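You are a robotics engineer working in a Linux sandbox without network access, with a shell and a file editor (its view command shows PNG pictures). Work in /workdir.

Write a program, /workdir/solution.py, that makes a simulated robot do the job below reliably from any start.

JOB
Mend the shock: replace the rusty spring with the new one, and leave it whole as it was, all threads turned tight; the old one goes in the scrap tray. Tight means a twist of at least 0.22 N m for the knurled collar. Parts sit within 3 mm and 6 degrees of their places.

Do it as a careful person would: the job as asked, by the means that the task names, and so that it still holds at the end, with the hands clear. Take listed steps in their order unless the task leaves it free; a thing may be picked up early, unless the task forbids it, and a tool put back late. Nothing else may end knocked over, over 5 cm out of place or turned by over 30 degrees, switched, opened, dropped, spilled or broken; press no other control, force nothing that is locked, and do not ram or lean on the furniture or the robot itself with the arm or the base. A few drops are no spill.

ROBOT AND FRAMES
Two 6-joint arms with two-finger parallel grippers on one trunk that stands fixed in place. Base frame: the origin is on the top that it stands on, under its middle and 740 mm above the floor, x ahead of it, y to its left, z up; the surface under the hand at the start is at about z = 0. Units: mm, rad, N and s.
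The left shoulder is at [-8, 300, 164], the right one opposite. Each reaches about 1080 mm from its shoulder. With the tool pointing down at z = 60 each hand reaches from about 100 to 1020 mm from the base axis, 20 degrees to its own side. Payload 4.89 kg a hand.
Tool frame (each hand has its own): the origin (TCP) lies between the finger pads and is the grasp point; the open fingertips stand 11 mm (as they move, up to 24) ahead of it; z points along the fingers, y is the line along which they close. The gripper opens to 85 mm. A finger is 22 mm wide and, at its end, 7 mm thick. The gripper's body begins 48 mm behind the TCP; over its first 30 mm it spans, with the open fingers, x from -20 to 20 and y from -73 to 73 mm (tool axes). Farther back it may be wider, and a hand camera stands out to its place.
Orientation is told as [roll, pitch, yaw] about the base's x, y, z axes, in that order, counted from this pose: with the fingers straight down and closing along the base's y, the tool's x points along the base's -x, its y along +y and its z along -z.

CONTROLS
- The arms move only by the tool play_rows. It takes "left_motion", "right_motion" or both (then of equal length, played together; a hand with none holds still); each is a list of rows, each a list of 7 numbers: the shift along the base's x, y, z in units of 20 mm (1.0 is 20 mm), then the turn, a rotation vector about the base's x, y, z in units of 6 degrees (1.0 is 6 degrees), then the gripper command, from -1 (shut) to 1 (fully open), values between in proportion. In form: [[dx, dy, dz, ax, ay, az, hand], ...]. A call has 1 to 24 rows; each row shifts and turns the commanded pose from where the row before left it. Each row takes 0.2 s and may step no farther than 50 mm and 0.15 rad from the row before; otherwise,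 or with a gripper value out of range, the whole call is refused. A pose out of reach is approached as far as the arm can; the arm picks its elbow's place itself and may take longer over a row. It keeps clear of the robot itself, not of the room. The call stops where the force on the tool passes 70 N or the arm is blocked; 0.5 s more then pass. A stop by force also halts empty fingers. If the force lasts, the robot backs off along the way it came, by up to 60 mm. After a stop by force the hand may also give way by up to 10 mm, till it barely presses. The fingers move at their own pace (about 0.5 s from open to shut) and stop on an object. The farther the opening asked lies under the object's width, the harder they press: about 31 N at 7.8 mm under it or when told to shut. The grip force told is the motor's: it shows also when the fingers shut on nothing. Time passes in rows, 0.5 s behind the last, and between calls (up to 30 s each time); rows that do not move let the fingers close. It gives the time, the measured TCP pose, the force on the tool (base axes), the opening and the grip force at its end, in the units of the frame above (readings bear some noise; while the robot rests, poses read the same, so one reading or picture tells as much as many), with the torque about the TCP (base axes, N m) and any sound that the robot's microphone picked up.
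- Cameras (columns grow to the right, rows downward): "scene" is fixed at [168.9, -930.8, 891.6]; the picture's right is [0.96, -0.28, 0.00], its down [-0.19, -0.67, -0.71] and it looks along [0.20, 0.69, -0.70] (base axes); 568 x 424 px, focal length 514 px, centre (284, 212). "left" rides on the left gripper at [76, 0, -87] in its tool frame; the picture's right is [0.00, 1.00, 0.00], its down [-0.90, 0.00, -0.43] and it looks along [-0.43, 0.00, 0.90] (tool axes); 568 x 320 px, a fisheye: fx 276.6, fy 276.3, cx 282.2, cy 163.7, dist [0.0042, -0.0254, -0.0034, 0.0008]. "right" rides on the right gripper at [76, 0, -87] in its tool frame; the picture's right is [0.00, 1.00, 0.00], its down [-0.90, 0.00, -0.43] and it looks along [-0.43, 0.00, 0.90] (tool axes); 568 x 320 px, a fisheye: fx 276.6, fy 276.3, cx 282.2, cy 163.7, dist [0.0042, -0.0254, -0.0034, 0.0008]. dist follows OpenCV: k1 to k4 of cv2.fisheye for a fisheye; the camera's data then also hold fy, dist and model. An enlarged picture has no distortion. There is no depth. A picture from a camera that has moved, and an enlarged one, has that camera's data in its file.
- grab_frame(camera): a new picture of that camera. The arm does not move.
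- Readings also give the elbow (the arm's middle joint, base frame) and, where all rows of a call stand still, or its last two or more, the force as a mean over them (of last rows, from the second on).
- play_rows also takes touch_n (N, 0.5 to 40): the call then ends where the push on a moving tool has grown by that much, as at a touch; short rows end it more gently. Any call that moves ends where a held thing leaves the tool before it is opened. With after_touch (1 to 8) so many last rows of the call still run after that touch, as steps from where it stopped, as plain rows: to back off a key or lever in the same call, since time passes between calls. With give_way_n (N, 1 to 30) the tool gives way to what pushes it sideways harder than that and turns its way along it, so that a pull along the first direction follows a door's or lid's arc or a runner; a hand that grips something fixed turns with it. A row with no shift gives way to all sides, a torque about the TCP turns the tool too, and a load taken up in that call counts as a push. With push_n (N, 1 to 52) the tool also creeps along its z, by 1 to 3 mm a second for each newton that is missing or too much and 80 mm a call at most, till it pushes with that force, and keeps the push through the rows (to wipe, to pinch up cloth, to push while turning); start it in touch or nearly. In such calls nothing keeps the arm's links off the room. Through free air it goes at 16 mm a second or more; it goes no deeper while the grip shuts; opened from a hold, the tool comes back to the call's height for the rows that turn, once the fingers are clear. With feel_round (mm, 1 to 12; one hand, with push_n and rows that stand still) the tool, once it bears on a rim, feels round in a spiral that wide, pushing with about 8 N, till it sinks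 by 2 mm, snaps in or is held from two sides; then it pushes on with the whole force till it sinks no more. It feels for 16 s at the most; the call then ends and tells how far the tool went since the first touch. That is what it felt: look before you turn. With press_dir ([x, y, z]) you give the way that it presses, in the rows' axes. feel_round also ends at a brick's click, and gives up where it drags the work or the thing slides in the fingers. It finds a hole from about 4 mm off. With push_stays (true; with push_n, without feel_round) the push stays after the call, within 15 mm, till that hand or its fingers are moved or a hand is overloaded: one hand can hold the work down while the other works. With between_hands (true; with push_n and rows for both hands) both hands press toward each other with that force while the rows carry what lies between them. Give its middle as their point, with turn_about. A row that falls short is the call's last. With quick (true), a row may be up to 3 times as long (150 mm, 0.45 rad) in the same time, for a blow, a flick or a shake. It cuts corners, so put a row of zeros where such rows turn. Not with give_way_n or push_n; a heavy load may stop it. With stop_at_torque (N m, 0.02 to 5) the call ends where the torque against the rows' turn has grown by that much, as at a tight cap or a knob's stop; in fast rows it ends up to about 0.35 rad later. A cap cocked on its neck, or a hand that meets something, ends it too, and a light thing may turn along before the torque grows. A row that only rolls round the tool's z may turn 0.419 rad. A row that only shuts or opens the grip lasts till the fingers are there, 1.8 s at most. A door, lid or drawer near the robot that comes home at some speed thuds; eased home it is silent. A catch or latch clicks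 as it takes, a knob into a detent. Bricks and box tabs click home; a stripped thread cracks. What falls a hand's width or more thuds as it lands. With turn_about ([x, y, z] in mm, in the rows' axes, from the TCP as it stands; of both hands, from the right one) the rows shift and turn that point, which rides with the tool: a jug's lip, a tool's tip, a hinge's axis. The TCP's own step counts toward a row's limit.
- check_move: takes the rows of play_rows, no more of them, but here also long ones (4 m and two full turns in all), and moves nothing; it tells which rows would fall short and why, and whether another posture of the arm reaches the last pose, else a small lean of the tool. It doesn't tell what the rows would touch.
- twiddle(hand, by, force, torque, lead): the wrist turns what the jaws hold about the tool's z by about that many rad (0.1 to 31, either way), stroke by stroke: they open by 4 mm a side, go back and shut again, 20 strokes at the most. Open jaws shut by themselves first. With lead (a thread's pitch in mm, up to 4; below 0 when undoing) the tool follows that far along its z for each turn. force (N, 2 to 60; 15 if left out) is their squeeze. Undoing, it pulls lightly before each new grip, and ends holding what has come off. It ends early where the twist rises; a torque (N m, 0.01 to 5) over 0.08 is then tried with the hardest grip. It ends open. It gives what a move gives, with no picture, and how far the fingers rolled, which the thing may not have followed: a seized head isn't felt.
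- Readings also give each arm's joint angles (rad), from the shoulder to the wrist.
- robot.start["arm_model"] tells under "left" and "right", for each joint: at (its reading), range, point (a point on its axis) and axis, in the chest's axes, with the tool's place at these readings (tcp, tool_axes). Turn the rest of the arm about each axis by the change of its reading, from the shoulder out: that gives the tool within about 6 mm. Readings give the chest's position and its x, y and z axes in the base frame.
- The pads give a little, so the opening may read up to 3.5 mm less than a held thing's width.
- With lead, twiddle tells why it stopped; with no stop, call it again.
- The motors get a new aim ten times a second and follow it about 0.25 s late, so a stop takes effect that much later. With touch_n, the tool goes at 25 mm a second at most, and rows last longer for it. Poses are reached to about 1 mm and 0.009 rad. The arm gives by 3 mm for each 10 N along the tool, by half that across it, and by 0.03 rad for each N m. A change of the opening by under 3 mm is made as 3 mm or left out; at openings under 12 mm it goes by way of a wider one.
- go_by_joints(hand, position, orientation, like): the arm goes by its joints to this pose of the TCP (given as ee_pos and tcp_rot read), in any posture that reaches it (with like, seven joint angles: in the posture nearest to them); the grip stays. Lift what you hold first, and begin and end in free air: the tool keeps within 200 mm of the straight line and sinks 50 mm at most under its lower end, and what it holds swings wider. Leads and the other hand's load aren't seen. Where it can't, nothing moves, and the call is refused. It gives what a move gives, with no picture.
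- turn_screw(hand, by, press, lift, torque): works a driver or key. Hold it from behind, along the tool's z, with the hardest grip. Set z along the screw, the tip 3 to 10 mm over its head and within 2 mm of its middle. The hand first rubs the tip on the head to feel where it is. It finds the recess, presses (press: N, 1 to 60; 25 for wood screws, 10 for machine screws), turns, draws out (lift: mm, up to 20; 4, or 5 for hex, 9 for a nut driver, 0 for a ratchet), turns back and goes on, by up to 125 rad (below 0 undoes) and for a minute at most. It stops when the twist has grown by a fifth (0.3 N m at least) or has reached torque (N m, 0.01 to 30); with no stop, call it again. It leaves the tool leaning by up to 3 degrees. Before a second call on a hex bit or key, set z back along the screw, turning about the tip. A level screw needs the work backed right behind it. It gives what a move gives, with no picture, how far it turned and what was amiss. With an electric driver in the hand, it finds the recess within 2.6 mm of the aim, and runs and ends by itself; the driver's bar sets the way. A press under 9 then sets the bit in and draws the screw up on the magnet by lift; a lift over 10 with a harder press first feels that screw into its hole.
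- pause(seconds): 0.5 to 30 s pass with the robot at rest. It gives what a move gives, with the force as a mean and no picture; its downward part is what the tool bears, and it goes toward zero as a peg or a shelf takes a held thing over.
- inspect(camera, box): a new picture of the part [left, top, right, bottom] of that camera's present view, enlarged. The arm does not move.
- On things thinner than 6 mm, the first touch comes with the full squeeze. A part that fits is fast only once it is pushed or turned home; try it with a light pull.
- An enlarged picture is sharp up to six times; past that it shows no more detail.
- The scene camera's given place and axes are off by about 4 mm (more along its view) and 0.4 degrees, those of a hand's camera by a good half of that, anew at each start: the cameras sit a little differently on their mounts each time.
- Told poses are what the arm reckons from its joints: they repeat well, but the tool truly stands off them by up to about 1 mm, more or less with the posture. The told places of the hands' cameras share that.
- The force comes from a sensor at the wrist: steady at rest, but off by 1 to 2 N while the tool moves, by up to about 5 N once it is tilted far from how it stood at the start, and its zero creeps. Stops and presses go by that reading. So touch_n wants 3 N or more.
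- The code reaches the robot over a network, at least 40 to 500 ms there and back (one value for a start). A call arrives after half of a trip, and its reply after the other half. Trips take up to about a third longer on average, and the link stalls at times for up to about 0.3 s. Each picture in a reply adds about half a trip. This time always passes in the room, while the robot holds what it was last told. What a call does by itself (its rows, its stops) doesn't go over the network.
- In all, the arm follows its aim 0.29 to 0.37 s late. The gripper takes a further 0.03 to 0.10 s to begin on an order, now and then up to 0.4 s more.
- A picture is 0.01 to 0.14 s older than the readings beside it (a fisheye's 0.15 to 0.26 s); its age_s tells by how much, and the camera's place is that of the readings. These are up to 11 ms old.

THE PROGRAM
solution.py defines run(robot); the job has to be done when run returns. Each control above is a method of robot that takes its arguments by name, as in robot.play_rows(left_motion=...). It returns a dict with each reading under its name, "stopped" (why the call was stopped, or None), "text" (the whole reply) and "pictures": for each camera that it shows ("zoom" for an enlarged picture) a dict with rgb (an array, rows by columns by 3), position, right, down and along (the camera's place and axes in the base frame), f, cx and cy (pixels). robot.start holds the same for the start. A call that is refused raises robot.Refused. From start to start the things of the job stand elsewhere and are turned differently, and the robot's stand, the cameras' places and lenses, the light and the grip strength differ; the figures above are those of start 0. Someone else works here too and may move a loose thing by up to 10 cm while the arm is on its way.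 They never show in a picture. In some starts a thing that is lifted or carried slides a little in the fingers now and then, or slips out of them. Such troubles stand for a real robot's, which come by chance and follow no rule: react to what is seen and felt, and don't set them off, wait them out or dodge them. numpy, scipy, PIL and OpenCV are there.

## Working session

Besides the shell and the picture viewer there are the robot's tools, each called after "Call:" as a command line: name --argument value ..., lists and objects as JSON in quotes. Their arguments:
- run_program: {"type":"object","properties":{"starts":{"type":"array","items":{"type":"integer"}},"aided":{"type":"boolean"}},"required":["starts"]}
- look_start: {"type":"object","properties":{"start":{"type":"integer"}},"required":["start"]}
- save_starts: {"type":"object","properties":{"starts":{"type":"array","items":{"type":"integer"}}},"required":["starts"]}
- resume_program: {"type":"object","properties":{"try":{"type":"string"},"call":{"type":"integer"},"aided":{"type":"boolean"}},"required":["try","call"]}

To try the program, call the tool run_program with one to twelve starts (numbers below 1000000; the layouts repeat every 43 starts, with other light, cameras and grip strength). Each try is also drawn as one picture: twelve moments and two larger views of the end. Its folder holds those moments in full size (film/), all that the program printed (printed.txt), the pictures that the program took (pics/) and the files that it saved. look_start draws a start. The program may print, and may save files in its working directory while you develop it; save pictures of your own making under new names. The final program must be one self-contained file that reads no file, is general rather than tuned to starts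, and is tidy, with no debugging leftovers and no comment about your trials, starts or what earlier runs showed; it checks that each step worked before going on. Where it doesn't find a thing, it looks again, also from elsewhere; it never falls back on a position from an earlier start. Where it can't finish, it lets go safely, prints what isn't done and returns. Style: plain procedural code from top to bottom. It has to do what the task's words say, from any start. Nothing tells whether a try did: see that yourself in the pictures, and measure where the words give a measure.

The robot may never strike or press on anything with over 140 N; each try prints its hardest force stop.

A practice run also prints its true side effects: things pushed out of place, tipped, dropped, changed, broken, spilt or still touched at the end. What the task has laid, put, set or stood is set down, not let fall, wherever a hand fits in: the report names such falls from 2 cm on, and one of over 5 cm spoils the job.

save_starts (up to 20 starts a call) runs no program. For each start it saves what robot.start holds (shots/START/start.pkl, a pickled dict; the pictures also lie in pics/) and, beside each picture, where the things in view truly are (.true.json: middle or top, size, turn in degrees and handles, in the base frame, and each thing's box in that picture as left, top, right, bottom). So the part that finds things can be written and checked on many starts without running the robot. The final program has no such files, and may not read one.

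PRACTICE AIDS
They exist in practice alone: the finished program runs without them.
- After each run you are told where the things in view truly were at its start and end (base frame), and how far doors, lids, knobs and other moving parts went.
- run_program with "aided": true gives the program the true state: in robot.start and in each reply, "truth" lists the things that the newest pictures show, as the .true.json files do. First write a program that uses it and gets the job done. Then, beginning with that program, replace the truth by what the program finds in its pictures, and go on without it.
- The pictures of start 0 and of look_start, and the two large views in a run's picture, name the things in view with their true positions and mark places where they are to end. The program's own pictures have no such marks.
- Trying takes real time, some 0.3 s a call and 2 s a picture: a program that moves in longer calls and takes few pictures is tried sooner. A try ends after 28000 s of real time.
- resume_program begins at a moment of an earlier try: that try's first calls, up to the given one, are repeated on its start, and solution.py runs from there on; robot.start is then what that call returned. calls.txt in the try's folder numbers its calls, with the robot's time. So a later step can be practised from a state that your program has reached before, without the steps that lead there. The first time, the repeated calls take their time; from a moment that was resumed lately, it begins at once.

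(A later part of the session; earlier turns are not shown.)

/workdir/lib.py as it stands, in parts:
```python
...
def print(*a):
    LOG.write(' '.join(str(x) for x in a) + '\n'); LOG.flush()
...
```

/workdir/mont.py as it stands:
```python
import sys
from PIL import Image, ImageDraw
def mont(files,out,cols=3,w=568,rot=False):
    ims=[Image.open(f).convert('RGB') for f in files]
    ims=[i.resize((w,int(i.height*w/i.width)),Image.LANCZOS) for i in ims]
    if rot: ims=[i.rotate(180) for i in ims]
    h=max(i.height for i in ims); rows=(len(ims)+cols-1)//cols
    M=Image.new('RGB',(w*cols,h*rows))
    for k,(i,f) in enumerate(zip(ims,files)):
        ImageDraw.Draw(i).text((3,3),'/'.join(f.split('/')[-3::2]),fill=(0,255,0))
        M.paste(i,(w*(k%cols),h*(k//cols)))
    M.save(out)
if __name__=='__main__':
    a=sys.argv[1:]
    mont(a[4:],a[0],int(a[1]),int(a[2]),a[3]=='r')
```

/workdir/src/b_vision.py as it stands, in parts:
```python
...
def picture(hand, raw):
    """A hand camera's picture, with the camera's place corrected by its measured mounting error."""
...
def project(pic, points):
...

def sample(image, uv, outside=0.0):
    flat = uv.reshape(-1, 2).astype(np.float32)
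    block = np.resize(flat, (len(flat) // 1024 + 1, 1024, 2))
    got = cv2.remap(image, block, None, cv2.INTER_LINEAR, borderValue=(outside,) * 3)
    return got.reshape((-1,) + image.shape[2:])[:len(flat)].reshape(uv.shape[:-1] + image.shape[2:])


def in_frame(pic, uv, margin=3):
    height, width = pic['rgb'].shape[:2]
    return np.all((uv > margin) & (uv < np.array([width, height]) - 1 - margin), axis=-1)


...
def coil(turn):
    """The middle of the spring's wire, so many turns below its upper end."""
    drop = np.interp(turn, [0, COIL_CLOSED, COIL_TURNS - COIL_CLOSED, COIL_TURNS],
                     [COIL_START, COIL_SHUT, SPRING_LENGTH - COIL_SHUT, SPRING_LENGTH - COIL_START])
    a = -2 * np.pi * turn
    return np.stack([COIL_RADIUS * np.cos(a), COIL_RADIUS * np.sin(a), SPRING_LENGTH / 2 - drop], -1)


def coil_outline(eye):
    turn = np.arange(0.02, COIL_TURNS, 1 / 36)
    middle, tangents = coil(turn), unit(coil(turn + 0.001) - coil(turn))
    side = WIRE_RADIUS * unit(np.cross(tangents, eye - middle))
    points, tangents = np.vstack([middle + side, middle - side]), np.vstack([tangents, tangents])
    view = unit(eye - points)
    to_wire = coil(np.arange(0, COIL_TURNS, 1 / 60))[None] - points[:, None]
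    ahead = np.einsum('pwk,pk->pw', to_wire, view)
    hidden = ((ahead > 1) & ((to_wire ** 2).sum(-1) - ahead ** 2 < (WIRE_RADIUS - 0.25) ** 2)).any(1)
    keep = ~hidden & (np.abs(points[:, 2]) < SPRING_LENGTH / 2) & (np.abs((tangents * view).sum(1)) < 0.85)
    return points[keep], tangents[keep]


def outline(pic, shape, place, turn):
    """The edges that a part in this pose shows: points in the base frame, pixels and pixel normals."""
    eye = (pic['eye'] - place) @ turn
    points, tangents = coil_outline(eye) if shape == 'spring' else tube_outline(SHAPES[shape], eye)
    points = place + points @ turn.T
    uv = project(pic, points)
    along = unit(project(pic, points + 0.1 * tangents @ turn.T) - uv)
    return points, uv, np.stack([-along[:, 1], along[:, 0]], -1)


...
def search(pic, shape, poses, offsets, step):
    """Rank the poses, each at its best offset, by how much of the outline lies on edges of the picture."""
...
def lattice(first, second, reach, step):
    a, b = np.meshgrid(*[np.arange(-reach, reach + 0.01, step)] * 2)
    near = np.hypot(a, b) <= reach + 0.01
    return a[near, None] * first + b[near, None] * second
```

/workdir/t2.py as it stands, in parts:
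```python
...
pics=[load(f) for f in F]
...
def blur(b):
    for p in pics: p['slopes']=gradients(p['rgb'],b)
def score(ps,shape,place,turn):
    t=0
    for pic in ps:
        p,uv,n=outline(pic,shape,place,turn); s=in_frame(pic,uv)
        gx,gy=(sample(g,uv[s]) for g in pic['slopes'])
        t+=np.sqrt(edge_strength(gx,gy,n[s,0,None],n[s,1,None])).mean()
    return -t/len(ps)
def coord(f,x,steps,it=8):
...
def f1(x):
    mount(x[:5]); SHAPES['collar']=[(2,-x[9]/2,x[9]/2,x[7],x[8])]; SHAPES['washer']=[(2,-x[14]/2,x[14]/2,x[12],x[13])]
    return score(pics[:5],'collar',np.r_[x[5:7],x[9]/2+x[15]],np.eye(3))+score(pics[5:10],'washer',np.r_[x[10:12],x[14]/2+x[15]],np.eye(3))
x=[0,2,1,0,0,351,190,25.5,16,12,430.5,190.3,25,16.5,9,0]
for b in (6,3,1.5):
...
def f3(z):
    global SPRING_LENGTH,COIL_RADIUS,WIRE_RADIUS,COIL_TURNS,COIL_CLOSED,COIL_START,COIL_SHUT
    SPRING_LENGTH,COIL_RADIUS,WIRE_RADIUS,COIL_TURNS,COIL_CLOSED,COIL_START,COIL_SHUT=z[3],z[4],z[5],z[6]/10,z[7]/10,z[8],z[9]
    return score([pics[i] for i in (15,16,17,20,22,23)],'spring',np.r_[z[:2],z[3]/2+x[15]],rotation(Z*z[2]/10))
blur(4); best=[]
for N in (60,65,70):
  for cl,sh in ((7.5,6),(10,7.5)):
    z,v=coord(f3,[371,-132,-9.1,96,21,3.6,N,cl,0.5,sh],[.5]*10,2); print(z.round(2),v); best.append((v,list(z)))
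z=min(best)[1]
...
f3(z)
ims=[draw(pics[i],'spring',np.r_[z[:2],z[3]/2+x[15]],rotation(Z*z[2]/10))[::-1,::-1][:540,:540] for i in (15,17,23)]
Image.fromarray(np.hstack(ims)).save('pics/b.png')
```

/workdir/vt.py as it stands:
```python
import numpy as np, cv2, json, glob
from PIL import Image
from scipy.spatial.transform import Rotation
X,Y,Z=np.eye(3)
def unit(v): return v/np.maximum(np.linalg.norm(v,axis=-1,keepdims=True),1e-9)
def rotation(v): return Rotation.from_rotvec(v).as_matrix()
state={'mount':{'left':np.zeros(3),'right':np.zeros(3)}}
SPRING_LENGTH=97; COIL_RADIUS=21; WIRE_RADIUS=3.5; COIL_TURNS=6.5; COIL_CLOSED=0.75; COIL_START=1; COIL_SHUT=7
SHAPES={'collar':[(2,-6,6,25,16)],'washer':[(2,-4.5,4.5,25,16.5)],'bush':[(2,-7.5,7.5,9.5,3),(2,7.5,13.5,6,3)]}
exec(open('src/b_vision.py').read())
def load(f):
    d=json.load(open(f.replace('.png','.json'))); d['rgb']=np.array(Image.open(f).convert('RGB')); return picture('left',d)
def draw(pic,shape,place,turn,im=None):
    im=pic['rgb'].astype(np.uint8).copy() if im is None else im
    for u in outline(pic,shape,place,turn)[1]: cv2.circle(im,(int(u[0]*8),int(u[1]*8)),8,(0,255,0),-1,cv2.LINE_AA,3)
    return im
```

View /workdir/pics/b.png

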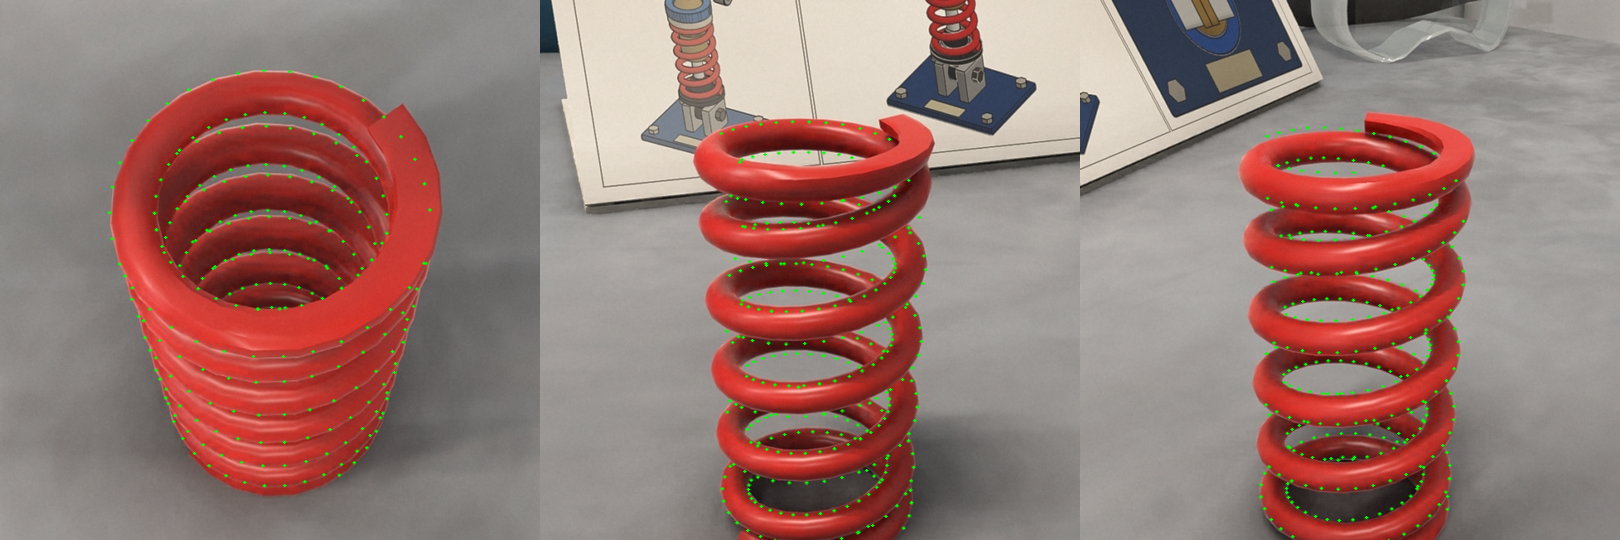

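```bash
cd /workdir; python3 - <<'E'
s=open('src/b_vision.py').read()
s=s.replace(" & (np.abs((tangents * view).sum(1)) < 0.85)","")
open('src/b_vision.py','w').write(s)
s=open('t2.py').read()
a=s.index("x=[0,2,1"); b=s.index("def f3")
s=s[:a]+"x=np.array([-1.14,1.84,2.3,-.72,.07,349.95,189.31,25.36,16.28,10.7,429.86,189.62,24.86,16.4,7.9,.45]); f1(x)\n"+s[b:]
s=s.replace("rotation(Z*z[2]/10))\nblur","rotation(Z*-0.907))\nblur").replace("rotation(Z*z[2]/10))[","rotation(Z*-0.907))[")
s=s.replace("for N in (60,65,70):","for N in (62.5,65,67.5):").replace("((7.5,6),(10,7.5))","((7.5,6),(10,7.5),(9,8))").replace("21,3.6,N,cl,0.5,sh],[.5]*10,2)","20.7,3.3,N,cl,0,sh],[.5]*10,4)").replace("-9.1,96","-9.1,95").replace("[371,-132,","[370,-132.7,")
open('t2.py','w').write("import numpy; numpy.set_printoptions(suppress=True)\n"+s)
E
python3 t2.py
```

```text
Traceback (most recent call last):
  File "/workdir/t2.py", line 34, in <module>
    x=np.array([-1.14,1.84,2.3,-.72,.07,349.95,189.31,25.36,16.28,10.7,429.86,189.62,24.86,16.4,7.9,.45]); f1(x)
                                                                                                           ~~^^^
  File "/workdir/t2.py", line 33, in f1
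    return score(pics[:5],'collar',np.r_[x[5:7],x[9]/2+x[15]],np.eye(3))+score(pics[5:10],'washer',np.r_[x[10:12],x[14]/2+x[15]],np.eye(3))
           ~~~~~^^^^^^^^^^^^^^^^^^^^^^^^^^^^^^^^^^^^^^^^^^^^^^^^^^^^^^^^
  File "/workdir/t2.py", line 15, in score
    gx,gy=(sample(g,uv[s]) for g in pic['slopes'])
                                    ~~~^^^^^^^^^^
KeyError: 'slopes'
```

View /workdir/pics/b.png

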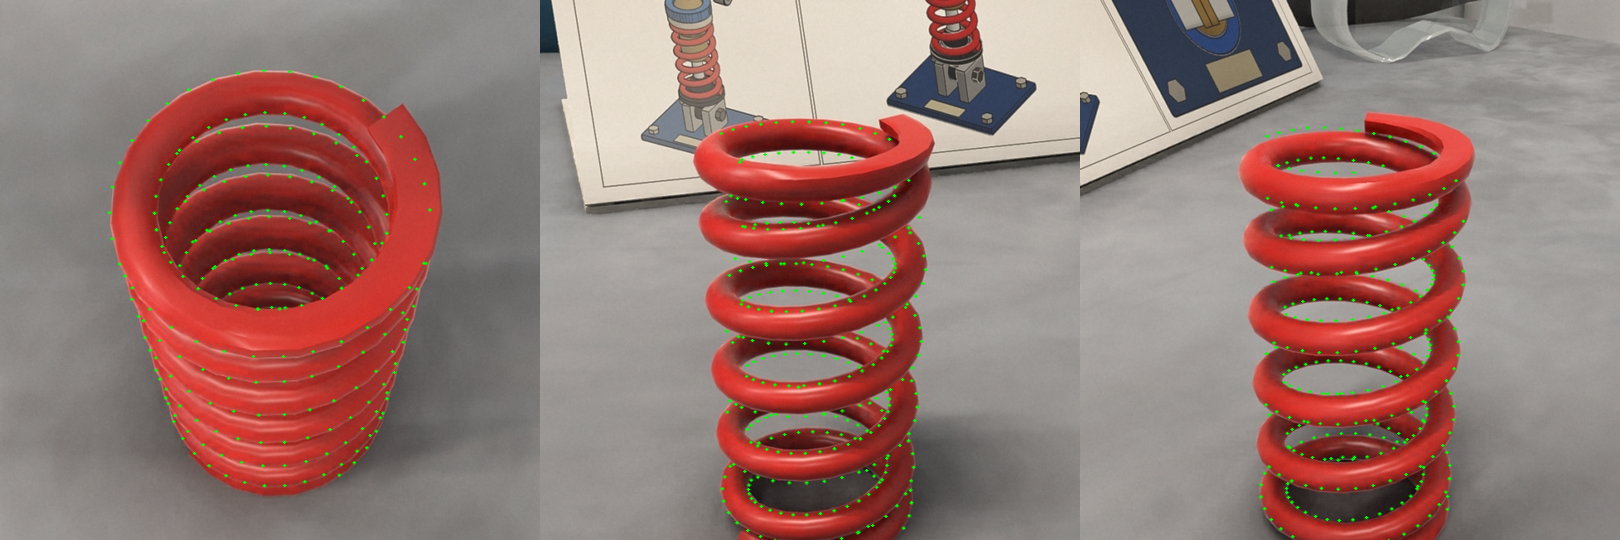

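```bash
cd /workdir; sed -i 's/; f1(x)$/; blur(2); f1(x)/' t2.py; python3 t2.py && python3 -c "
from PIL import Image
i=Image.open('pics/b.png'); i.resize((1215,405),Image.LANCZOS).save('pics/b.png')"
```

```text
[ 370.   -132.7    -9.1    96.3    20.88    3.3    63.      7.98    4.6
    6.9 ] -1.5375495056749682
[ 370.   -132.7    -9.1    94.32   20.7     3.3    64.3    10.     -0.18
    7.32] -1.5651359778616536
[ 370.   -132.7    -9.1    96.5    20.88    3.3    63.18    9.      3.4
    8.3 ] -1.5541064180901067
[ 369.89 -132.7    -9.1    95.12   20.88    3.3    63.8     8.68    2.5
    6.5 ] -1.5573801702619885
[ 370.   -132.7    -9.1    94.     20.7     3.3    64.5    10.3    -0.8
    7.32] -1.5650782537025163
[ 370.   -132.7    -9.1    95.     20.7     3.3    64.     10.      1.8
    7.82] -1.5656848562293655
[ 370.   -132.7    -9.1    94.7    20.81    3.3    64.      8.5     0.12
    6.  ] -1.5493565914070606
[ 370.  -132.7   -9.1   93.5   20.7    3.3   64.7   10.5   -1.8    7.2] -1.5662817898070733
[ 370.   -132.7    -9.1    95.     20.7     3.3    64.     10.      1.8
    7.82] -1.5656848562293655
[ 370.02 -132.66   -9.1    93.2    20.81    3.34   64.82   10.14   -1.98
    7.14] -2.0529429134354276
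```

View /workdir/pics/b.png

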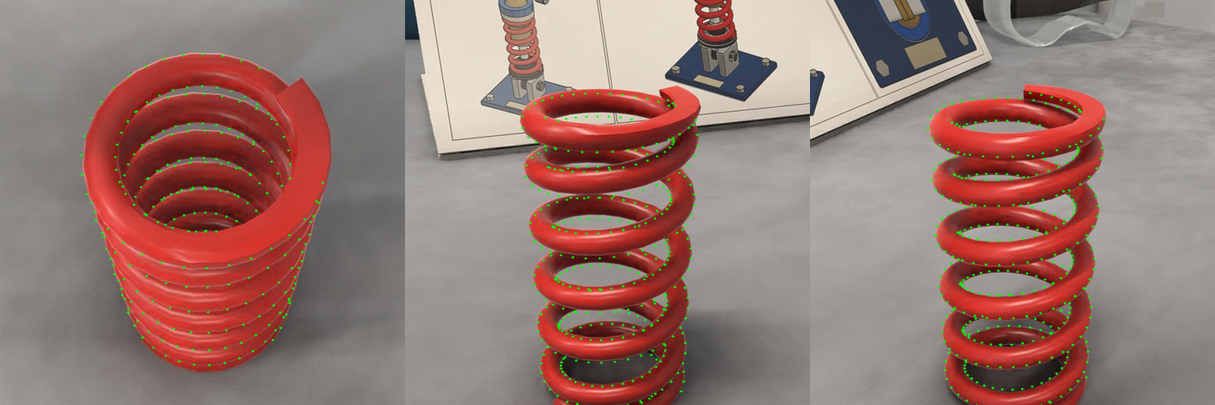

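```bash
cd /workdir; python3 - <<'E'
s=open('src/b_vision.py').read()
a=s.index("def coil_outline"); b=s.index("def outline(")
s=s[:a]+'''def coil_outline(eye):
    """Visible contour points of the spring's wire, whose ends are ground flat, with their tangents."""
    turn = np.tile(np.arange(0.02, COIL_TURNS, 1 / 36), 2)
    middle, tangents = coil(turn), unit(coil(turn + 0.001) - coil(turn))
    side = WIRE_RADIUS * unit(np.cross(tangents, eye - middle)) * np.repeat([1, -1], len(turn) // 2)[:, None]
    points = middle + side
    ground = np.abs(points[:, 2]) > SPRING_LENGTH / 2
    outward = unit(middle * [1, 1, 0])
    depth = np.sign(middle[:, 2]) * SPRING_LENGTH / 2 - middle[:, 2]
    half = np.sign((side * outward).sum(1)) * np.sqrt(np.maximum(WIRE_RADIUS ** 2 - depth ** 2, 0))
    points[ground] = (middle + half[:, None] * outward + depth[:, None] * Z)[ground]
    to_wire = coil(np.arange(0, COIL_TURNS, 1 / 60))[None] - points[:, None]
    ahead = np.einsum('pwk,pk->pw', to_wire, unit(eye - points))
    hidden = ((ahead > 1) & ((to_wire ** 2).sum(-1) - ahead ** 2 < (WIRE_RADIUS - 0.25) ** 2)).any(1)
    hidden &= ~(ground & (points[:, 2] * (eye[2] - points[:, 2]) > 0))
    return points[~hidden], tangents[~hidden]


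'''+s[b:]
open('src/b_vision.py','w').write(s)
s=open('t2.py').read()
s=s.replace("=z[3],z[4],z[5]","=95,z[4],z[5]").replace("z[3]/2+x[15]","z[3]-47.5").replace("(62.5,65,67.5)","(63.5,65)").replace("(15,16,17,20,22,23)","range(15,24)")
open('t2.py','w').write(s)
E
python3 t2.py | tail -5 && python3 -c "
from PIL import Image
i=Image.open('pics/b.png'); i.resize((1215,405),Image.LANCZOS).save('pics/b.png')"
```

```text
    7.18] -1.521779519240429
[ 370.3  -132.7    -9.1    95.2    20.88    3.3    64.     10.      0.5
    8.11] -1.5102077074693112
[ 370.19 -132.7    -9.1    94.5    20.81    3.34   64.88    9.7     0.5
    7.13] -1.9992825627563586
```

View /workdir/pics/b.png

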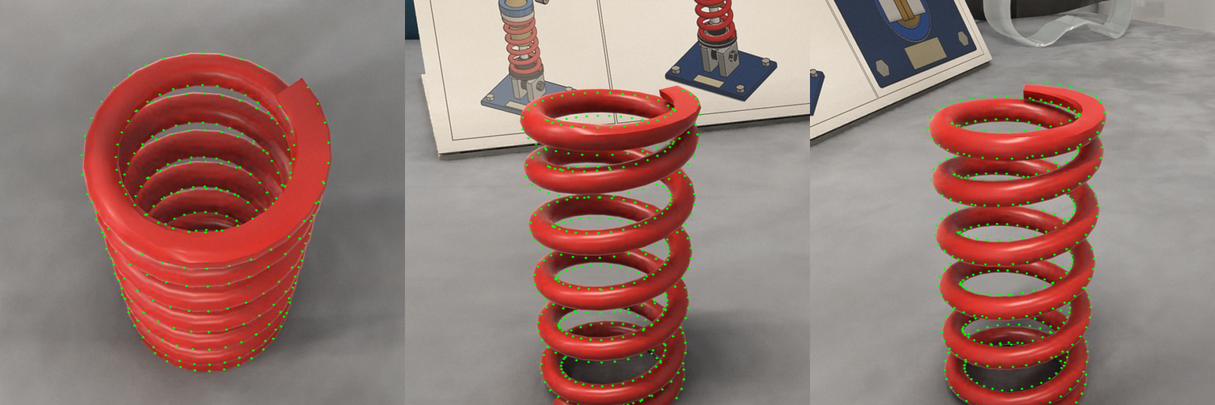

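```bash
cd /workdir; python3 - <<'E'
s=open('t2.py').read()
a=s.index("def f3")
s=s[:a]+'''
K=np.array([0,.25,.5,.75,1,1.25,1.5])
def coil(turn):
    drop=np.interp(turn,np.r_[K,COIL_TURNS-K[::-1]],np.r_[D,95-D[::-1]])
    a=-2*np.pi*turn
    return np.stack([COIL_RADIUS*np.cos(a),COIL_RADIUS*np.sin(a),47.5-drop],-1)
def f3(z):
    global SPRING_LENGTH,COIL_RADIUS,WIRE_RADIUS,COIL_TURNS,D
    SPRING_LENGTH,COIL_RADIUS,WIRE_RADIUS,COIL_TURNS,D=95,z[4],z[5],z[6]/10,z[7:]
    return score(pics[15:24],'spring',z[:3],rotation(Z*z[3]/10))
z=[370.2,-132.7,47.2,-9.07,20.8,3.34,64.9,0.5,2.2,3.9,5.6,7.7,12,16.5]
for b in (4,2):
    blur(b); z,v=coord(f3,z,[b/8]*14,5); print(z.round(2),v)
f3(z)
ims=[draw(pics[i],'spring',z[:3],rotation(Z*z[3]/10))[::-1,::-1][:300,:540] for i in (15,17,23)]
Image.fromarray(np.hstack(ims)).save('pics/b.png')
'''
open('t3.py','w').write(s)
E
python3 t3.py
```

```text
[ 370.2  -132.7    47.38   -9.01   20.8     3.28   64.51    1.76    1.7
    3.9     5.73    7.5    12.08   16.61] -1.524656182727912
[ 370.25 -132.67   47.13   -9.01   20.8     3.37   64.61    1.66    1.45
    3.9     5.73    7.59   12.18   16.7 ] -2.006141961296544
```

View /workdir/pics/b.png

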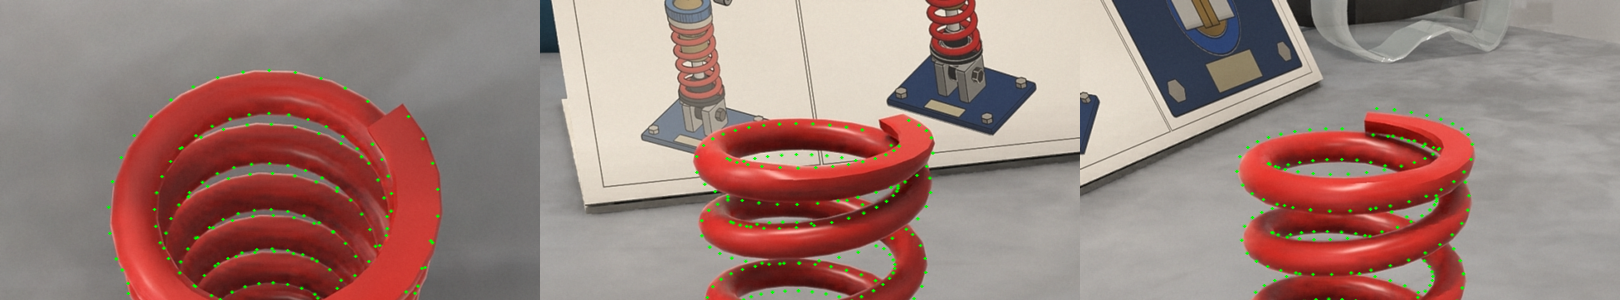

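```bash
cd /workdir; cat > src/a_head.py <<'E'
"""Mend the shock: swap its rusty spring for the new one.

The two eye bushes, the knurled collar and the nylon washer come off and are laid on free spots
of the bench. The rusty spring is stood in the scrap tray, the new one goes on, and the other
parts go back in reverse order. Lengths are in mm, angles in rad, forces in N.
"""
import cv2
import numpy as np
from scipy.spatial.transform import Rotation

X, Y, Z = np.eye(3)
DOWN = np.diag([-1.0, 1.0, -1.0])
SIDE = {'left': 1, 'right': -1}

# Tubes (axis, from, to, outer radius, inner radius) that make up each shape, about its own middle.
# The middle of a bush is that of its thick part; the middle of the shock is that of its eye.
SHAPES = {
    'collar': [(2, -5.4, 5.4, 25.4, 16.3)],
    'washer': [(2, -4.0, 4.0, 24.9, 16.4)],
    'bush': [(2, -7.3, 7.3, 9.2, 2.9), (2, 7.3, 12.9, 5.7, 2.9)],
    'shock': [(1, -6.5, 6.5, 11.0, 6.0), (1, 6.5, 21.3, 9.2, 2.9), (1, -21.3, -6.5, 9.2, 2.9),
              (2, -34.8, -24.0, 25.4, 16.3), (2, -43.6, -35.4, 24.9, 16.4), (2, -45.0, -24.0, 15.4, 0.0)],
}
SPRING_LENGTH, COIL_RADIUS, WIRE_RADIUS, COIL_TURNS = 94.0, 20.8, 3.35, 6.48
EYE_HEIGHT = 195.0
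THREAD_LEAD = 1.5 / (2 * np.pi)
THREAD_ANGLE = 38.2
TIGHT_TORQUE = 0.4
BUSHES_WIDTH = 43.0

# For each part: its shape and colour, its width in the jaws, the opening to pass over it, how far its
# middle lies ahead of the TCP when held, and the height of its middle on the bench and on the shock.
BUSH = dict(shape='bush', colour=None, width=18.7, opening=36, ahead=17.0, on_bench=9.3, on_shock=EYE_HEIGHT)
SPRING = dict(shape='spring', width=48.8, opening=68, ahead=58.0, on_bench=47.5, on_shock=103.6)
PARTS = {
    'first bush': BUSH,
    'second bush': BUSH,
    'collar': dict(shape='collar', colour='blue', width=49.6, opening=64, ahead=17.7, on_bench=5.7, on_shock=165.7),
    'washer': dict(shape='washer', colour=None, width=50.0, opening=64, ahead=19.0, on_bench=4.3, on_shock=155.6),
    'rusty spring': dict(SPRING, colour='rust'),
    'new spring': dict(SPRING, colour='red'),
}

# Hue range in degrees and least saturation.
COLOURS = {'red': (-14, 11, 0.5), 'rust': (11, 33, 0.42), 'yellow': (33, 62, 0.55), 'blue': (-150, -118, 0.35)}

state = {}


class Trouble(Exception):
    """A step did not work out."""


def unit(v):
    return v / np.maximum(np.linalg.norm(v, axis=-1, keepdims=True), 1e-9)


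def rotation(vector):
    return Rotation.from_rotvec(vector).as_matrix()


def rotation_vector(matrix):
    return Rotation.from_matrix(matrix).as_rotvec()


def wrap(angle):
    return (angle + np.pi) % (2 * np.pi) - np.pi


def level(angle):
    return np.array([np.cos(angle), np.sin(angle), 0.0])


def bearing(vector):
    return np.arctan2(vector[1], vector[0])


def at_height(point, z):
    return np.array([point[0], point[1], z], float)


def apart(a, b):
    return np.hypot(a[0] - b[0], a[1] - b[1])


def facing(yaw, pitch=0.0):
    """The tool's axes with the fingers down, then pitched, then yawed."""
    return rotation(yaw * Z) @ rotation(pitch * Y) @ DOWN


def yaw_of(turn):
    return bearing(turn[:, 1]) - np.pi / 2


# ---------------------------------------------------------------- moving the arms

def command(control, **arguments):
    try:
        state['reply'] = getattr(state['robot'], control)(**arguments)
    except state['robot'].Refused as refusal:
        raise Trouble(f'{control} was refused: {refusal}')
    return state['reply']


def tcp(hand):
    return np.array(state['reply'][hand + '_ee_pos'], float)


def tool_axes(hand):
    return Rotation.from_euler('xyz', state['reply'][hand + '_tcp_rot']).as_matrix() @ DOWN


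def force(hand):
    return np.array(state['reply'][hand + '_wrist_force'], float)


def jaw_gap(hand):
    return state['reply'][hand + '_grip_width']


def aim(hand):
    return state['aim'][hand][0]


def middle_yaw(hand, place):
    """The yaw at which the last wrist joint is in the middle of its range."""
    out = place - state['foot'][hand]
    return bearing(out) + SIDE[hand] * np.arcsin(min(134 / np.hypot(out[0], out[1]), 1.0))


def wrist_yaw(hand, place, turn):
    middle = middle_yaw(hand, place)
    return middle + wrap(yaw_of(turn) - middle)


def play(hand, poses, rest=0, **options):
    """Lead the hand through the poses. True if a touch or a twist that was asked for stopped it."""
    poses = [state['aim'][hand]] + poses + poses[-1:] * rest
    grip = float(np.clip(state['opening'][hand] / 42.5 - 1, -1, 1))
    rows = [[float(v) for v in np.r_[(b[0] - a[0]) / 20, rotation_vector(b[1] @ a[1].T) / np.radians(6), grip]]
            for a, b in zip(poses, poses[1:])]
    state['aim'][hand] = poses[-1]
    for first in range(0, len(rows), 24):
        stopped = command('play_rows', **{hand + '_motion': rows[first:first + 24]}, **options)['stopped']
        if stopped:
            way = unit(poses[-1][0] - poses[0][0])
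            if 'as was asked' in stopped and way.any():
                state['aim'][hand] = (poses[0][0] + way * (way @ (tcp(hand) - poses[0][0])), poses[-1][1])
            else:
                state['aim'][hand] = (tcp(hand), tool_axes(hand))
            break
    name = state['held'][hand]
    if name and jaw_gap(hand) < PARTS[name]['width'] - 7:
        state['held'][hand] = None
        state['lies'][name] = None
        state['last seen'][name] = tcp(hand)
        raise Trouble(f'the {name} slipped out of the fingers')
    if stopped and 'asked' not in stopped:
        raise Trouble(f'the {hand} hand was stopped: {stopped}')
    if not stopped and np.linalg.norm(tcp(hand) - aim(hand)) > 12:
        state['aim'][hand] = (tcp(hand), tool_axes(hand))
        raise Trouble(f'the {hand} hand fell short of its aim')
    return bool(stopped)


def go(hand, place, turn=None, step=40.0, **options):
    """Move in a straight line, turning the way round that the wrist allows."""
    place0, turn0 = state['aim'][hand]
    turn = turn0 if turn is None else turn
    swing = wrist_yaw(hand, place, turn) - wrist_yaw(hand, place0, turn0)
    lean = rotation_vector(rotation(-swing * Z) @ turn @ turn0.T)
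    count = int(np.ceil(max(np.linalg.norm(place - place0) / step, (abs(swing) + np.linalg.norm(lean)) / 0.14, 1)))
    return play(hand, [(place0 + t * (place - place0), rotation(t * swing * Z) @ rotation(t * lean) @ turn0)
                       for t in np.linspace(0, 1, count + 1)[1:]], **options)


def spin(hand, angle, rise=0.0, rate=0.4, **options):
    """Roll the tool about its own axis, anticlockwise as seen from above."""
    place, turn = state['aim'][hand]
    up = -turn[:, 2]
    return play(hand, [(place + t * rise * up, rotation(t * angle * up) @ turn)
                       for t in np.linspace(0, 1, int(abs(angle) / rate) + 2)[1:]], **options)


def settle(hand, place, turn):
    """Go to a pose in free air and work off what the arm's friction leaves over."""
    go(hand, place, turn)
    for _ in range(3):
        twist = rotation_vector(tool_axes(hand) @ turn.T)
        if np.abs(tcp(hand) - place).max() < 0.55 and np.linalg.norm(twist) < 0.009:
            break
        state['aim'][hand] = (place + 0.7 * (tcp(hand) - place), rotation(0.6 * twist) @ turn)
        go(hand, place, turn)


def jaws(hand, opening):
    state['opening'][hand] = opening
    play(hand, [state['aim'][hand]])


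def let_go(hand, opening):
    state['held'][hand] = None
    jaws(hand, opening)


def travel(hand, place, turn):
    """Go up, across above the shock, and down."""
    name = state['held'][hand]
    height = max(place[2], 330 if name and PARTS[name]['shape'] == 'spring' else 255)
    if apart(aim(hand), place) < 25 and np.linalg.norm(rotation_vector(turn @ state['aim'][hand][1].T)) < 0.25:
        height = max(place[2], aim(hand)[2])
    if aim(hand)[2] < height - 1:
        go(hand, at_height(aim(hand), height))
    swing = wrist_yaw(hand, aim(hand), turn) - wrist_yaw(hand, *state['aim'][hand])
    if not name and apart(aim(hand), place) < 25 and abs(swing) > 0.5 and state['aim'][hand][1][2, 2] < -0.999:
        spin(hand, swing)
    go(hand, at_height(place, height), turn)
    if height > place[2] + 0.01:
        go(hand, place)


def stand_by(hand):
    """Take the hand out of the way, with its camera looking down on the bench."""
    travel(hand, state['foot'][hand] * Y + [330, 0, 450], facing(0, 0.3))
    state['at work'].discard(hand)


def choose_hand(place):
    """The hand that is to work at this place; the other one gets out of its way."""
    hand = 'left' if apart(place, state['foot']['left']) < 730 and place[1] > -240 else 'right'
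    return take_turn(hand)


def take_turn(hand):
    for other in state['at work'] - {hand}:
        stand_by(other)
    state['at work'].add(hand)
    return hand
E
python3 - <<'E'
s=open('/workdir/src/b_vision.py').read()
s=s.replace('''    drop = np.interp(turn, [0, COIL_CLOSED, COIL_TURNS - COIL_CLOSED, COIL_TURNS],
                     [COIL_START, COIL_SHUT, SPRING_LENGTH - COIL_SHUT, SPRING_LENGTH - COIL_START])''','''    drop = np.interp(turn, [0, 1, COIL_TURNS - 1, COIL_TURNS], [0, 7.2, SPRING_LENGTH - 7.2, SPRING_LENGTH])''')
s=s.replace('''def sample(image''','''def wide_view(hand):
    return picture(hand, state['robot'].grab_frame(camera=hand)['pictures'][hand])


def close_view(hand, target, half):
    """An enlarged picture of what lies within half of the target."""
    lens, turn = state['lens'][hand], tool_axes(hand)
    camera = dict(lens, eye=tcp(hand) + turn @ lens['eye'], axes=lens['axes'] @ turn.T)
    size = np.array(lens['rgb'].shape[1::-1])
    span = int(np.clip(half * lens['f'][0] / np.linalg.norm(target - camera['eye']), 40, size[1] // 2 - 1))
    u, v = (int(c) for c in np.clip(project(camera, target), span, size - span))
    reply = state['robot'].inspect(camera=hand, box=[u - span, v - span, u + span, v + span])
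    return picture(hand, reply['pictures']['zoom'])


def balanced(pic):
    """The picture in hue, saturation and value, with the bench's grey as white."""
    if 'hsv' not in pic:
        rgb = cv2.GaussianBlur(pic['rgb'], (0, 0), 0.8)
        pixels = rgb[::3, ::3].reshape(-1, 3)
        grey = pixels[(pixels.min(1) > 0.7 * pixels.max(1)) & (pixels.max(1) > 45)]
        white = np.median(grey, axis=0) if len(grey) > 300 else np.full(3, 120.0)
        pic['hsv'] = cv2.cvtColor((rgb / white).astype(np.float32), cv2.COLOR_RGB2HSV)
    return pic['hsv']


def colour_mask(pic, colour):
    low, high, saturation = COLOURS[colour]
    hsv = balanced(pic)
    hue = (hsv[..., 0] + 180) % 360 - 180
    return ((hue > low) & (hue < high) & (hsv[..., 1] > saturation) & (hsv[..., 2] > 0.14)).astype(np.float32)


def sample(image''')
open('/workdir/src/b_vision.py','w').write(s)
E
cat > src/c_find.py <<'E'


# ---------------------------------------------------------------- the bench as a whole

CELL = 4.0
BENCH = np.stack(np.meshgrid(np.arange(40, 760, CELL), np.arange(-620, 660, CELL), [0.0], indexing='ij'), -1)[:, :, 0]


def bench_cell(place):
    cell = np.round((place[..., :2] - BENCH[0, 0, :2]) / CELL).astype(int)
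    return cell[..., 0].clip(0, BENCH.shape[0] - 1), cell[..., 1].clip(0, BENCH.shape[1] - 1)


def colour_map(views, colour, heights):
    """For each view and bench cell, how much of the column above the cell shows this colour."""
    return np.array([np.mean([sample(colour_mask(pic, colour), project(pic, BENCH + z * Z)) for z in heights], axis=0)
                     for pic in views], np.float32)


def disc_mean(maps, radius):
    disc = cv2.getStructuringElement(cv2.MORPH_ELLIPSE, (2 * int(radius / CELL) + 1,) * 2).astype(np.float32)
    return np.array([cv2.filter2D(m, -1, disc / disc.sum()) for m in maps])


def agreed(maps):
    """What at least two of the views bear out."""
    return np.sqrt(np.maximum(np.sort(maps, axis=0)[-2:].prod(axis=0), 0))


def peaks(score, least, count=3):
    score, found = score.copy(), []
    while len(found) < count and score.max() > least:
        found.append(BENCH[np.unravel_index(score.argmax(), score.shape)])
        score[np.linalg.norm(BENCH - found[-1], axis=-1) < 60] = 0
    return found


def bare_bench(pic):
    """For each bench cell, how far around it this view shows nothing but plain grey."""
    hsv = balanced(pic)
    shade = np.log(cv2.GaussianBlur(hsv[..., 2], (0, 0), 0.8) + 0.1)
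    slope = np.hypot(cv2.Sobel(shade, cv2.CV_32F, 1, 0), cv2.Sobel(shade, cv2.CV_32F, 0, 1)) / 8
    plain = (slope < 0.045) & (hsv[..., 1] < 0.2) & (hsv[..., 2] > 0.35)
    plain = sample(cv2.erode(plain.astype(np.float32), np.ones((2, 2))), project(pic, BENCH)) > 0.5
    return cv2.distanceTransform(np.pad(plain, 1).astype(np.uint8), cv2.DIST_L2, 5)[1:-1, 1:-1] * CELL


def survey(number=0):
    """Pictures of the bench from both sides and from the middle; each number has other middle views."""
    views = []
    for hand in SIDE:
        stand_by(hand)
    for hand in SIDE:
        views.append(wide_view(hand))
    for hand, (x, y) in zip(('right', 'left'), np.array([[[330, -150], [330, 150]], [[430, -40], [260, 40]],
                                                         [[260, -260], [430, 260]]][number % 3])):
        take_turn(hand)
        travel(hand, np.array([x, y, 450.0]), facing(0, 0.3))
        views.append(wide_view(hand))
    state['views'] = views
    state['bare'] = np.sort([bare_bench(pic) for pic in views], axis=0)[-2]


def shock_guesses():
    views = state['views']
    plate = agreed(disc_mean(colour_map(views, 'blue', [6]), 50))
    collar = agreed(disc_mean(colour_map(views, 'blue', [168]), 26))
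    spring = agreed(disc_mean(colour_map(views, 'rust', [65, 85, 105, 125]), 18))
    return peaks(np.cbrt(plate * collar * spring), 0.1)


def colour_guesses(name):
    part, views = PARTS[name], state['views']
    stances = [[10, 30, 50, 70, 88], [12, 24, 36]] if part['shape'] == 'spring' else [[8]]
    score = np.zeros(BENCH.shape[:2])
    for heights in stances:
        maps = colour_map(views, part['colour'], heights)
        score = np.maximum(score, agreed(disc_mean(maps, 26)) - 0.7 * agreed(disc_mean(maps, 70)))
    return peaks(score, 0.08, 5)


def tray_in(views):
    """The middle of the scrap tray, from the views that show the whole of its rim."""
    middles = []
    for yellow in colour_map(views, 'yellow', [30]):
        blobs = cv2.morphologyEx((yellow > 0.5).astype(np.uint8), cv2.MORPH_CLOSE, np.ones((3, 3)))
        for contour in cv2.findContours(blobs, cv2.RETR_EXTERNAL, cv2.CHAIN_APPROX_SIMPLE)[0]:
            (column, row), sides, _ = cv2.minAreaRect(contour)
            misfit = np.abs(np.sort(sides) * CELL - [128, 158]).max()
            if misfit < 24:
                middles.append((misfit, BENCH[0, 0] + CELL * np.array([row, column, 0])))
    return min(middles, key=lambda entry: entry[0])[1] if middles else None


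def obstacles(but=None):
    """What is known to stand on the bench, as upright cylinders: middle, radius, height."""
    things = [(foot, 120, 400) for foot in state['foot'].values()]
    things += [(state['shock']['left'], 27, 207), (state['shock']['left'], 72, 12)]
    for name, pose in state['lies'].items():
        if name != but and pose is not None and not on_shock(pose[0]):
            shape, upright = PARTS[name]['shape'], abs(pose[1][2, 2]) > 0.7
            radius, height = {'bush': (15, 21), 'spring': (26, 100) if upright else (55, 52)}.get(shape, (26, 12))
            things.append((pose[0], radius, height))
    return things


def on_shock(place):
    return place[2] > 75 and apart(place, state['shock']['left']) < 25


def hand_clearance(name, place, turn, opening):
    """The least distance between the hand in this pose and the known things other than the named part."""
    half = opening / 2
    body = [(x, s * y, z) for s in (-1, 1) for x, y, z in (
        (-11, half + 4, 21), (11, half + 4, 21), (-11, half + 12, -5), (11, half + 12, -5),
        (-14, half + 30, -30), (14, half + 30, -30), (-20, 73, -50), (20, 73, -50), (-20, 45, -50), (20, 45, -50),
        (-20, 15, -50), (20, 15, -50), (-42, 20, -100), (-25, 45, -100), (25, 45, -100), (-45, 15, -150),
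        (55, 15, -65), (80, 25, -62), (102, 22, -75), (102, 8, -75), (102, 22, -112))]
    points = place + np.array(body) @ turn.T
    return min(np.maximum(np.hypot(*(points - middle)[:, :2].T) - radius, points[:, 2] - height).min()
               for middle, radius, height in obstacles(name))


def clearest(hand, name, poses, opening):
    """Of these tool poses, the one that the wrist can reach and that leaves most room round the hand."""
    def merit(pose):
        place, turn = pose
        off_middle = abs(wrap(yaw_of(turn) - middle_yaw(hand, place)))
        under = place + np.array([[100, 0, 0], [0, 65, 0], [0, -65, 0]]) @ turn.T
        return (min(hand_clearance(name, place, turn, opening), 30) - 3 * off_middle - 1000 * (off_middle > 2.85)
                + np.minimum(state['bare'][bench_cell(under)], 25) @ [0.4, 0.15, 0.15])
    return max(poses, key=merit)


def all_round(place):
    return [(place, facing(yaw)) for yaw in np.arange(-np.pi, np.pi, np.pi / 12)]


def free_spot(hand, name):
    """A bare spot of the bench near the shock, well clear of everything else."""
    room = state['bare'] + 12
    for middle, radius, height in obstacles(name) + [(state['tray'], 95, 35)]:
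        room = np.minimum(room, np.linalg.norm((BENCH - middle)[..., :2], axis=-1) - radius - (45 if height > 60 else 0))
    reach = np.linalg.norm((BENCH - state['foot'][hand])[..., :2], axis=-1)
    merit = (np.minimum(room, 78) - 0.08 * np.linalg.norm((BENCH - state['shock'][hand])[..., :2], axis=-1)
             - np.maximum(reach - 640, 0) - np.maximum(280 - reach, 0) - np.maximum(170 - BENCH[..., 0], 0))
    best = np.unravel_index(merit.argmax(), merit.shape)
    if room[best] < 45:
        raise Trouble(f'there is no free spot for the {name}')
    return BENCH[best]


# ---------------------------------------------------------------- finding the shock and the parts

def fit_shock(pic, guess, yaws, reach):
    poses = [(guess, rotation(yaw * Z)) for yaw in yaws]
    fits = [refine(pic, 'shock', place, turn, [X, Y, Z], [Z])
            for _, place, turn in search(pic, 'shock', poses, lattice(X, Y, reach, 2.0), 2.0)[:3]]
    return max(fits, key=lambda fit: fit[2])


def measure_shock(hand, guess, yaws):
    """Look at the shock's top from four sides. That gives its place and the camera's mounting error."""
    take_turn(hand)
    travel(hand, at_height(guess, 290), facing(middle_yaw(hand, guess)))
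    guess = at_height(guess, EYE_HEIGHT)
    place, turn, share = fit_shock(close_view(hand, guess - 15 * Z, 62), guess, yaws, 28)
    if share < 0.4:
        return False
    place, yaw = at_height(place, EYE_HEIGHT), bearing(turn[:, 0])
    equations, places, turns = [np.c_[np.zeros((3, 3)), 0.1 * np.eye(3)], [[0, 0, 2, 0, 0, 0]]], [np.zeros(3), [2 * EYE_HEIGHT]], []
    for angle in np.array([-0.75, -0.25, 0.25, 0.75]) * np.pi:
        travel(hand, at_height(place, 255), facing(middle_yaw(hand, place) + angle))
        pic = close_view(hand, place - 15 * Z, 40)
        seen, turn, share = fit_shock(pic, place, [yaw], 8)
        if share > 0.4:
            equations.append(np.c_[np.eye(3), -pic['axes'].T])
            places.append(seen)
            turns.append(wrap(bearing(turn[:, 0]) - yaw))
    if len(turns) < 3:
        return False
    solved = np.linalg.lstsq(np.vstack(equations), np.concatenate(places), rcond=None)[0]
    state['shock'][hand], state['mount'][hand] = solved[:3], state['mount'][hand] + solved[3:]
    state['shock yaw'] = wrap(2 * (yaw + np.median(turns))) / 2
    return True


def find_shock_and_tray():
    for number in range(3):
        survey(number)
        state['tray'] = tray_in(state['views'])
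        if state['tray'] is None:
            continue
        for guess in shock_guesses():
            if (measure_shock('right', guess, np.arange(12) * np.pi / 12)
                    and measure_shock('left', state['shock']['right'], [state['shock yaw']])):
                return
    raise Trouble('the shock or the scrap tray was not found')


def stances(name, guess):
    """The ways in which the part may rest on the bench near the guess, in groups."""
    part = PARTS[name]
    on_side = [rotation(yaw * Z) @ rotation(np.pi / 2 * Y) for yaw in np.arange(24) * np.pi / 12]
    if part['shape'] == 'bush':
        return [[(at_height(guess, part['on_bench']), turn) for turn in on_side],
                [(at_height(guess, 7.5), np.eye(3)), (at_height(guess, 13.2), DOWN)]]
    if part['shape'] == 'spring':
        phases = [rotation(phase * Z) for phase in np.arange(12) * np.pi / 6]
        return [[(at_height(guess, part['on_bench']), phase) for phase in phases],
                [(at_height(guess, 24.4), turn @ phase) for turn in on_side[:12] for phase in phases[::2]]]
    return [[(at_height(guess, part['on_bench']), np.eye(3))]]


def looks_like(pic, name, place, turn):
    """Whether the part's surface in this pose has the part's colour, or none if it is grey."""
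    part = PARTS[name]
    around = np.array([level(a) for a in np.arange(24) * np.pi / 12])
    if part['shape'] == 'spring':
        surface = coil(np.arange(0, COIL_TURNS, 0.05))
    elif part['shape'] == 'bush':
        surface = 6 * around
    else:
        surface = 21 * around + 4 * np.sign(turn[2, 2]) * Z
    uv = project(pic, place + surface @ turn.T)
    uv = uv[in_frame(pic, uv)]
    if len(uv) < 10:
        return False
    if part['colour']:
        return sample(colour_mask(pic, part['colour']), uv).mean() > 0.45
    return np.median(sample(balanced(pic), uv)[:, 1]) < 0.33


def fit_resting(pic, name, guess, reach, step):
    """The best pose of the part on the bench that the picture shows, with the share of its outline found."""
    shape, best = PARTS[name]['shape'], (guess, np.eye(3), 0.0)
    for poses in stances(name, guess):
        for _, place, turn in search(pic, shape, poses, lattice(X, Y, reach, step), step)[:3]:
            lying = abs(turn[2, 2]) < 0.7
            spins = [Z] * (lying or shape == 'spring') + [turn[:, 2]] * (lying and shape == 'spring')
            fit = refine(pic, shape, place, turn, [X, Y], spins)
            if fit[2] < 0.8:
                raised = refine(pic, shape, fit[0], fit[1], [X, Y, Z], [X, Y, Z], 4.0)
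                if raised[2] > fit[2] + 0.12 and -2 < raised[0][2] - place[2] < 16:
                    fit = raised
            if fit[2] > best[2] and looks_like(pic, name, fit[0], fit[1]):
                best = fit
        if best[2] > 0.7:
            break
    return best


def look_for(name, guess, reach):
    """Hover over the guess and measure the part's pose; None if it is not there."""
    spring = PARTS[name]['shape'] == 'spring'
    hand = choose_hand(guess)
    if state['opening'][hand] < 64:
        jaws(hand, 85)
    for _ in range(3):
        for height in (165 if spring else 95, 240):
            place, turn = clearest(hand, name, all_round(at_height(guess, height)), 85)
            if hand_clearance(name, place, turn, 85) > reach / 2:
                break
        travel(hand, place, turn)
        pic = close_view(hand, at_height(guess, 50 if spring else 8), reach + (45 if spring else 26))
        place, turn, share = fit_resting(pic, name, guess, reach, 2.0 if reach < 25 else 2.5)
        if share < 0.45:
            return None
        if apart(place, guess) < 12:
            return place, turn
        guess, reach = place, 10
    return None


def look_on_shock(hand, name, lowest=0.0):
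    """The pose of a ring or spring that sits on the shock's body, at its seat or above; None if there is none."""
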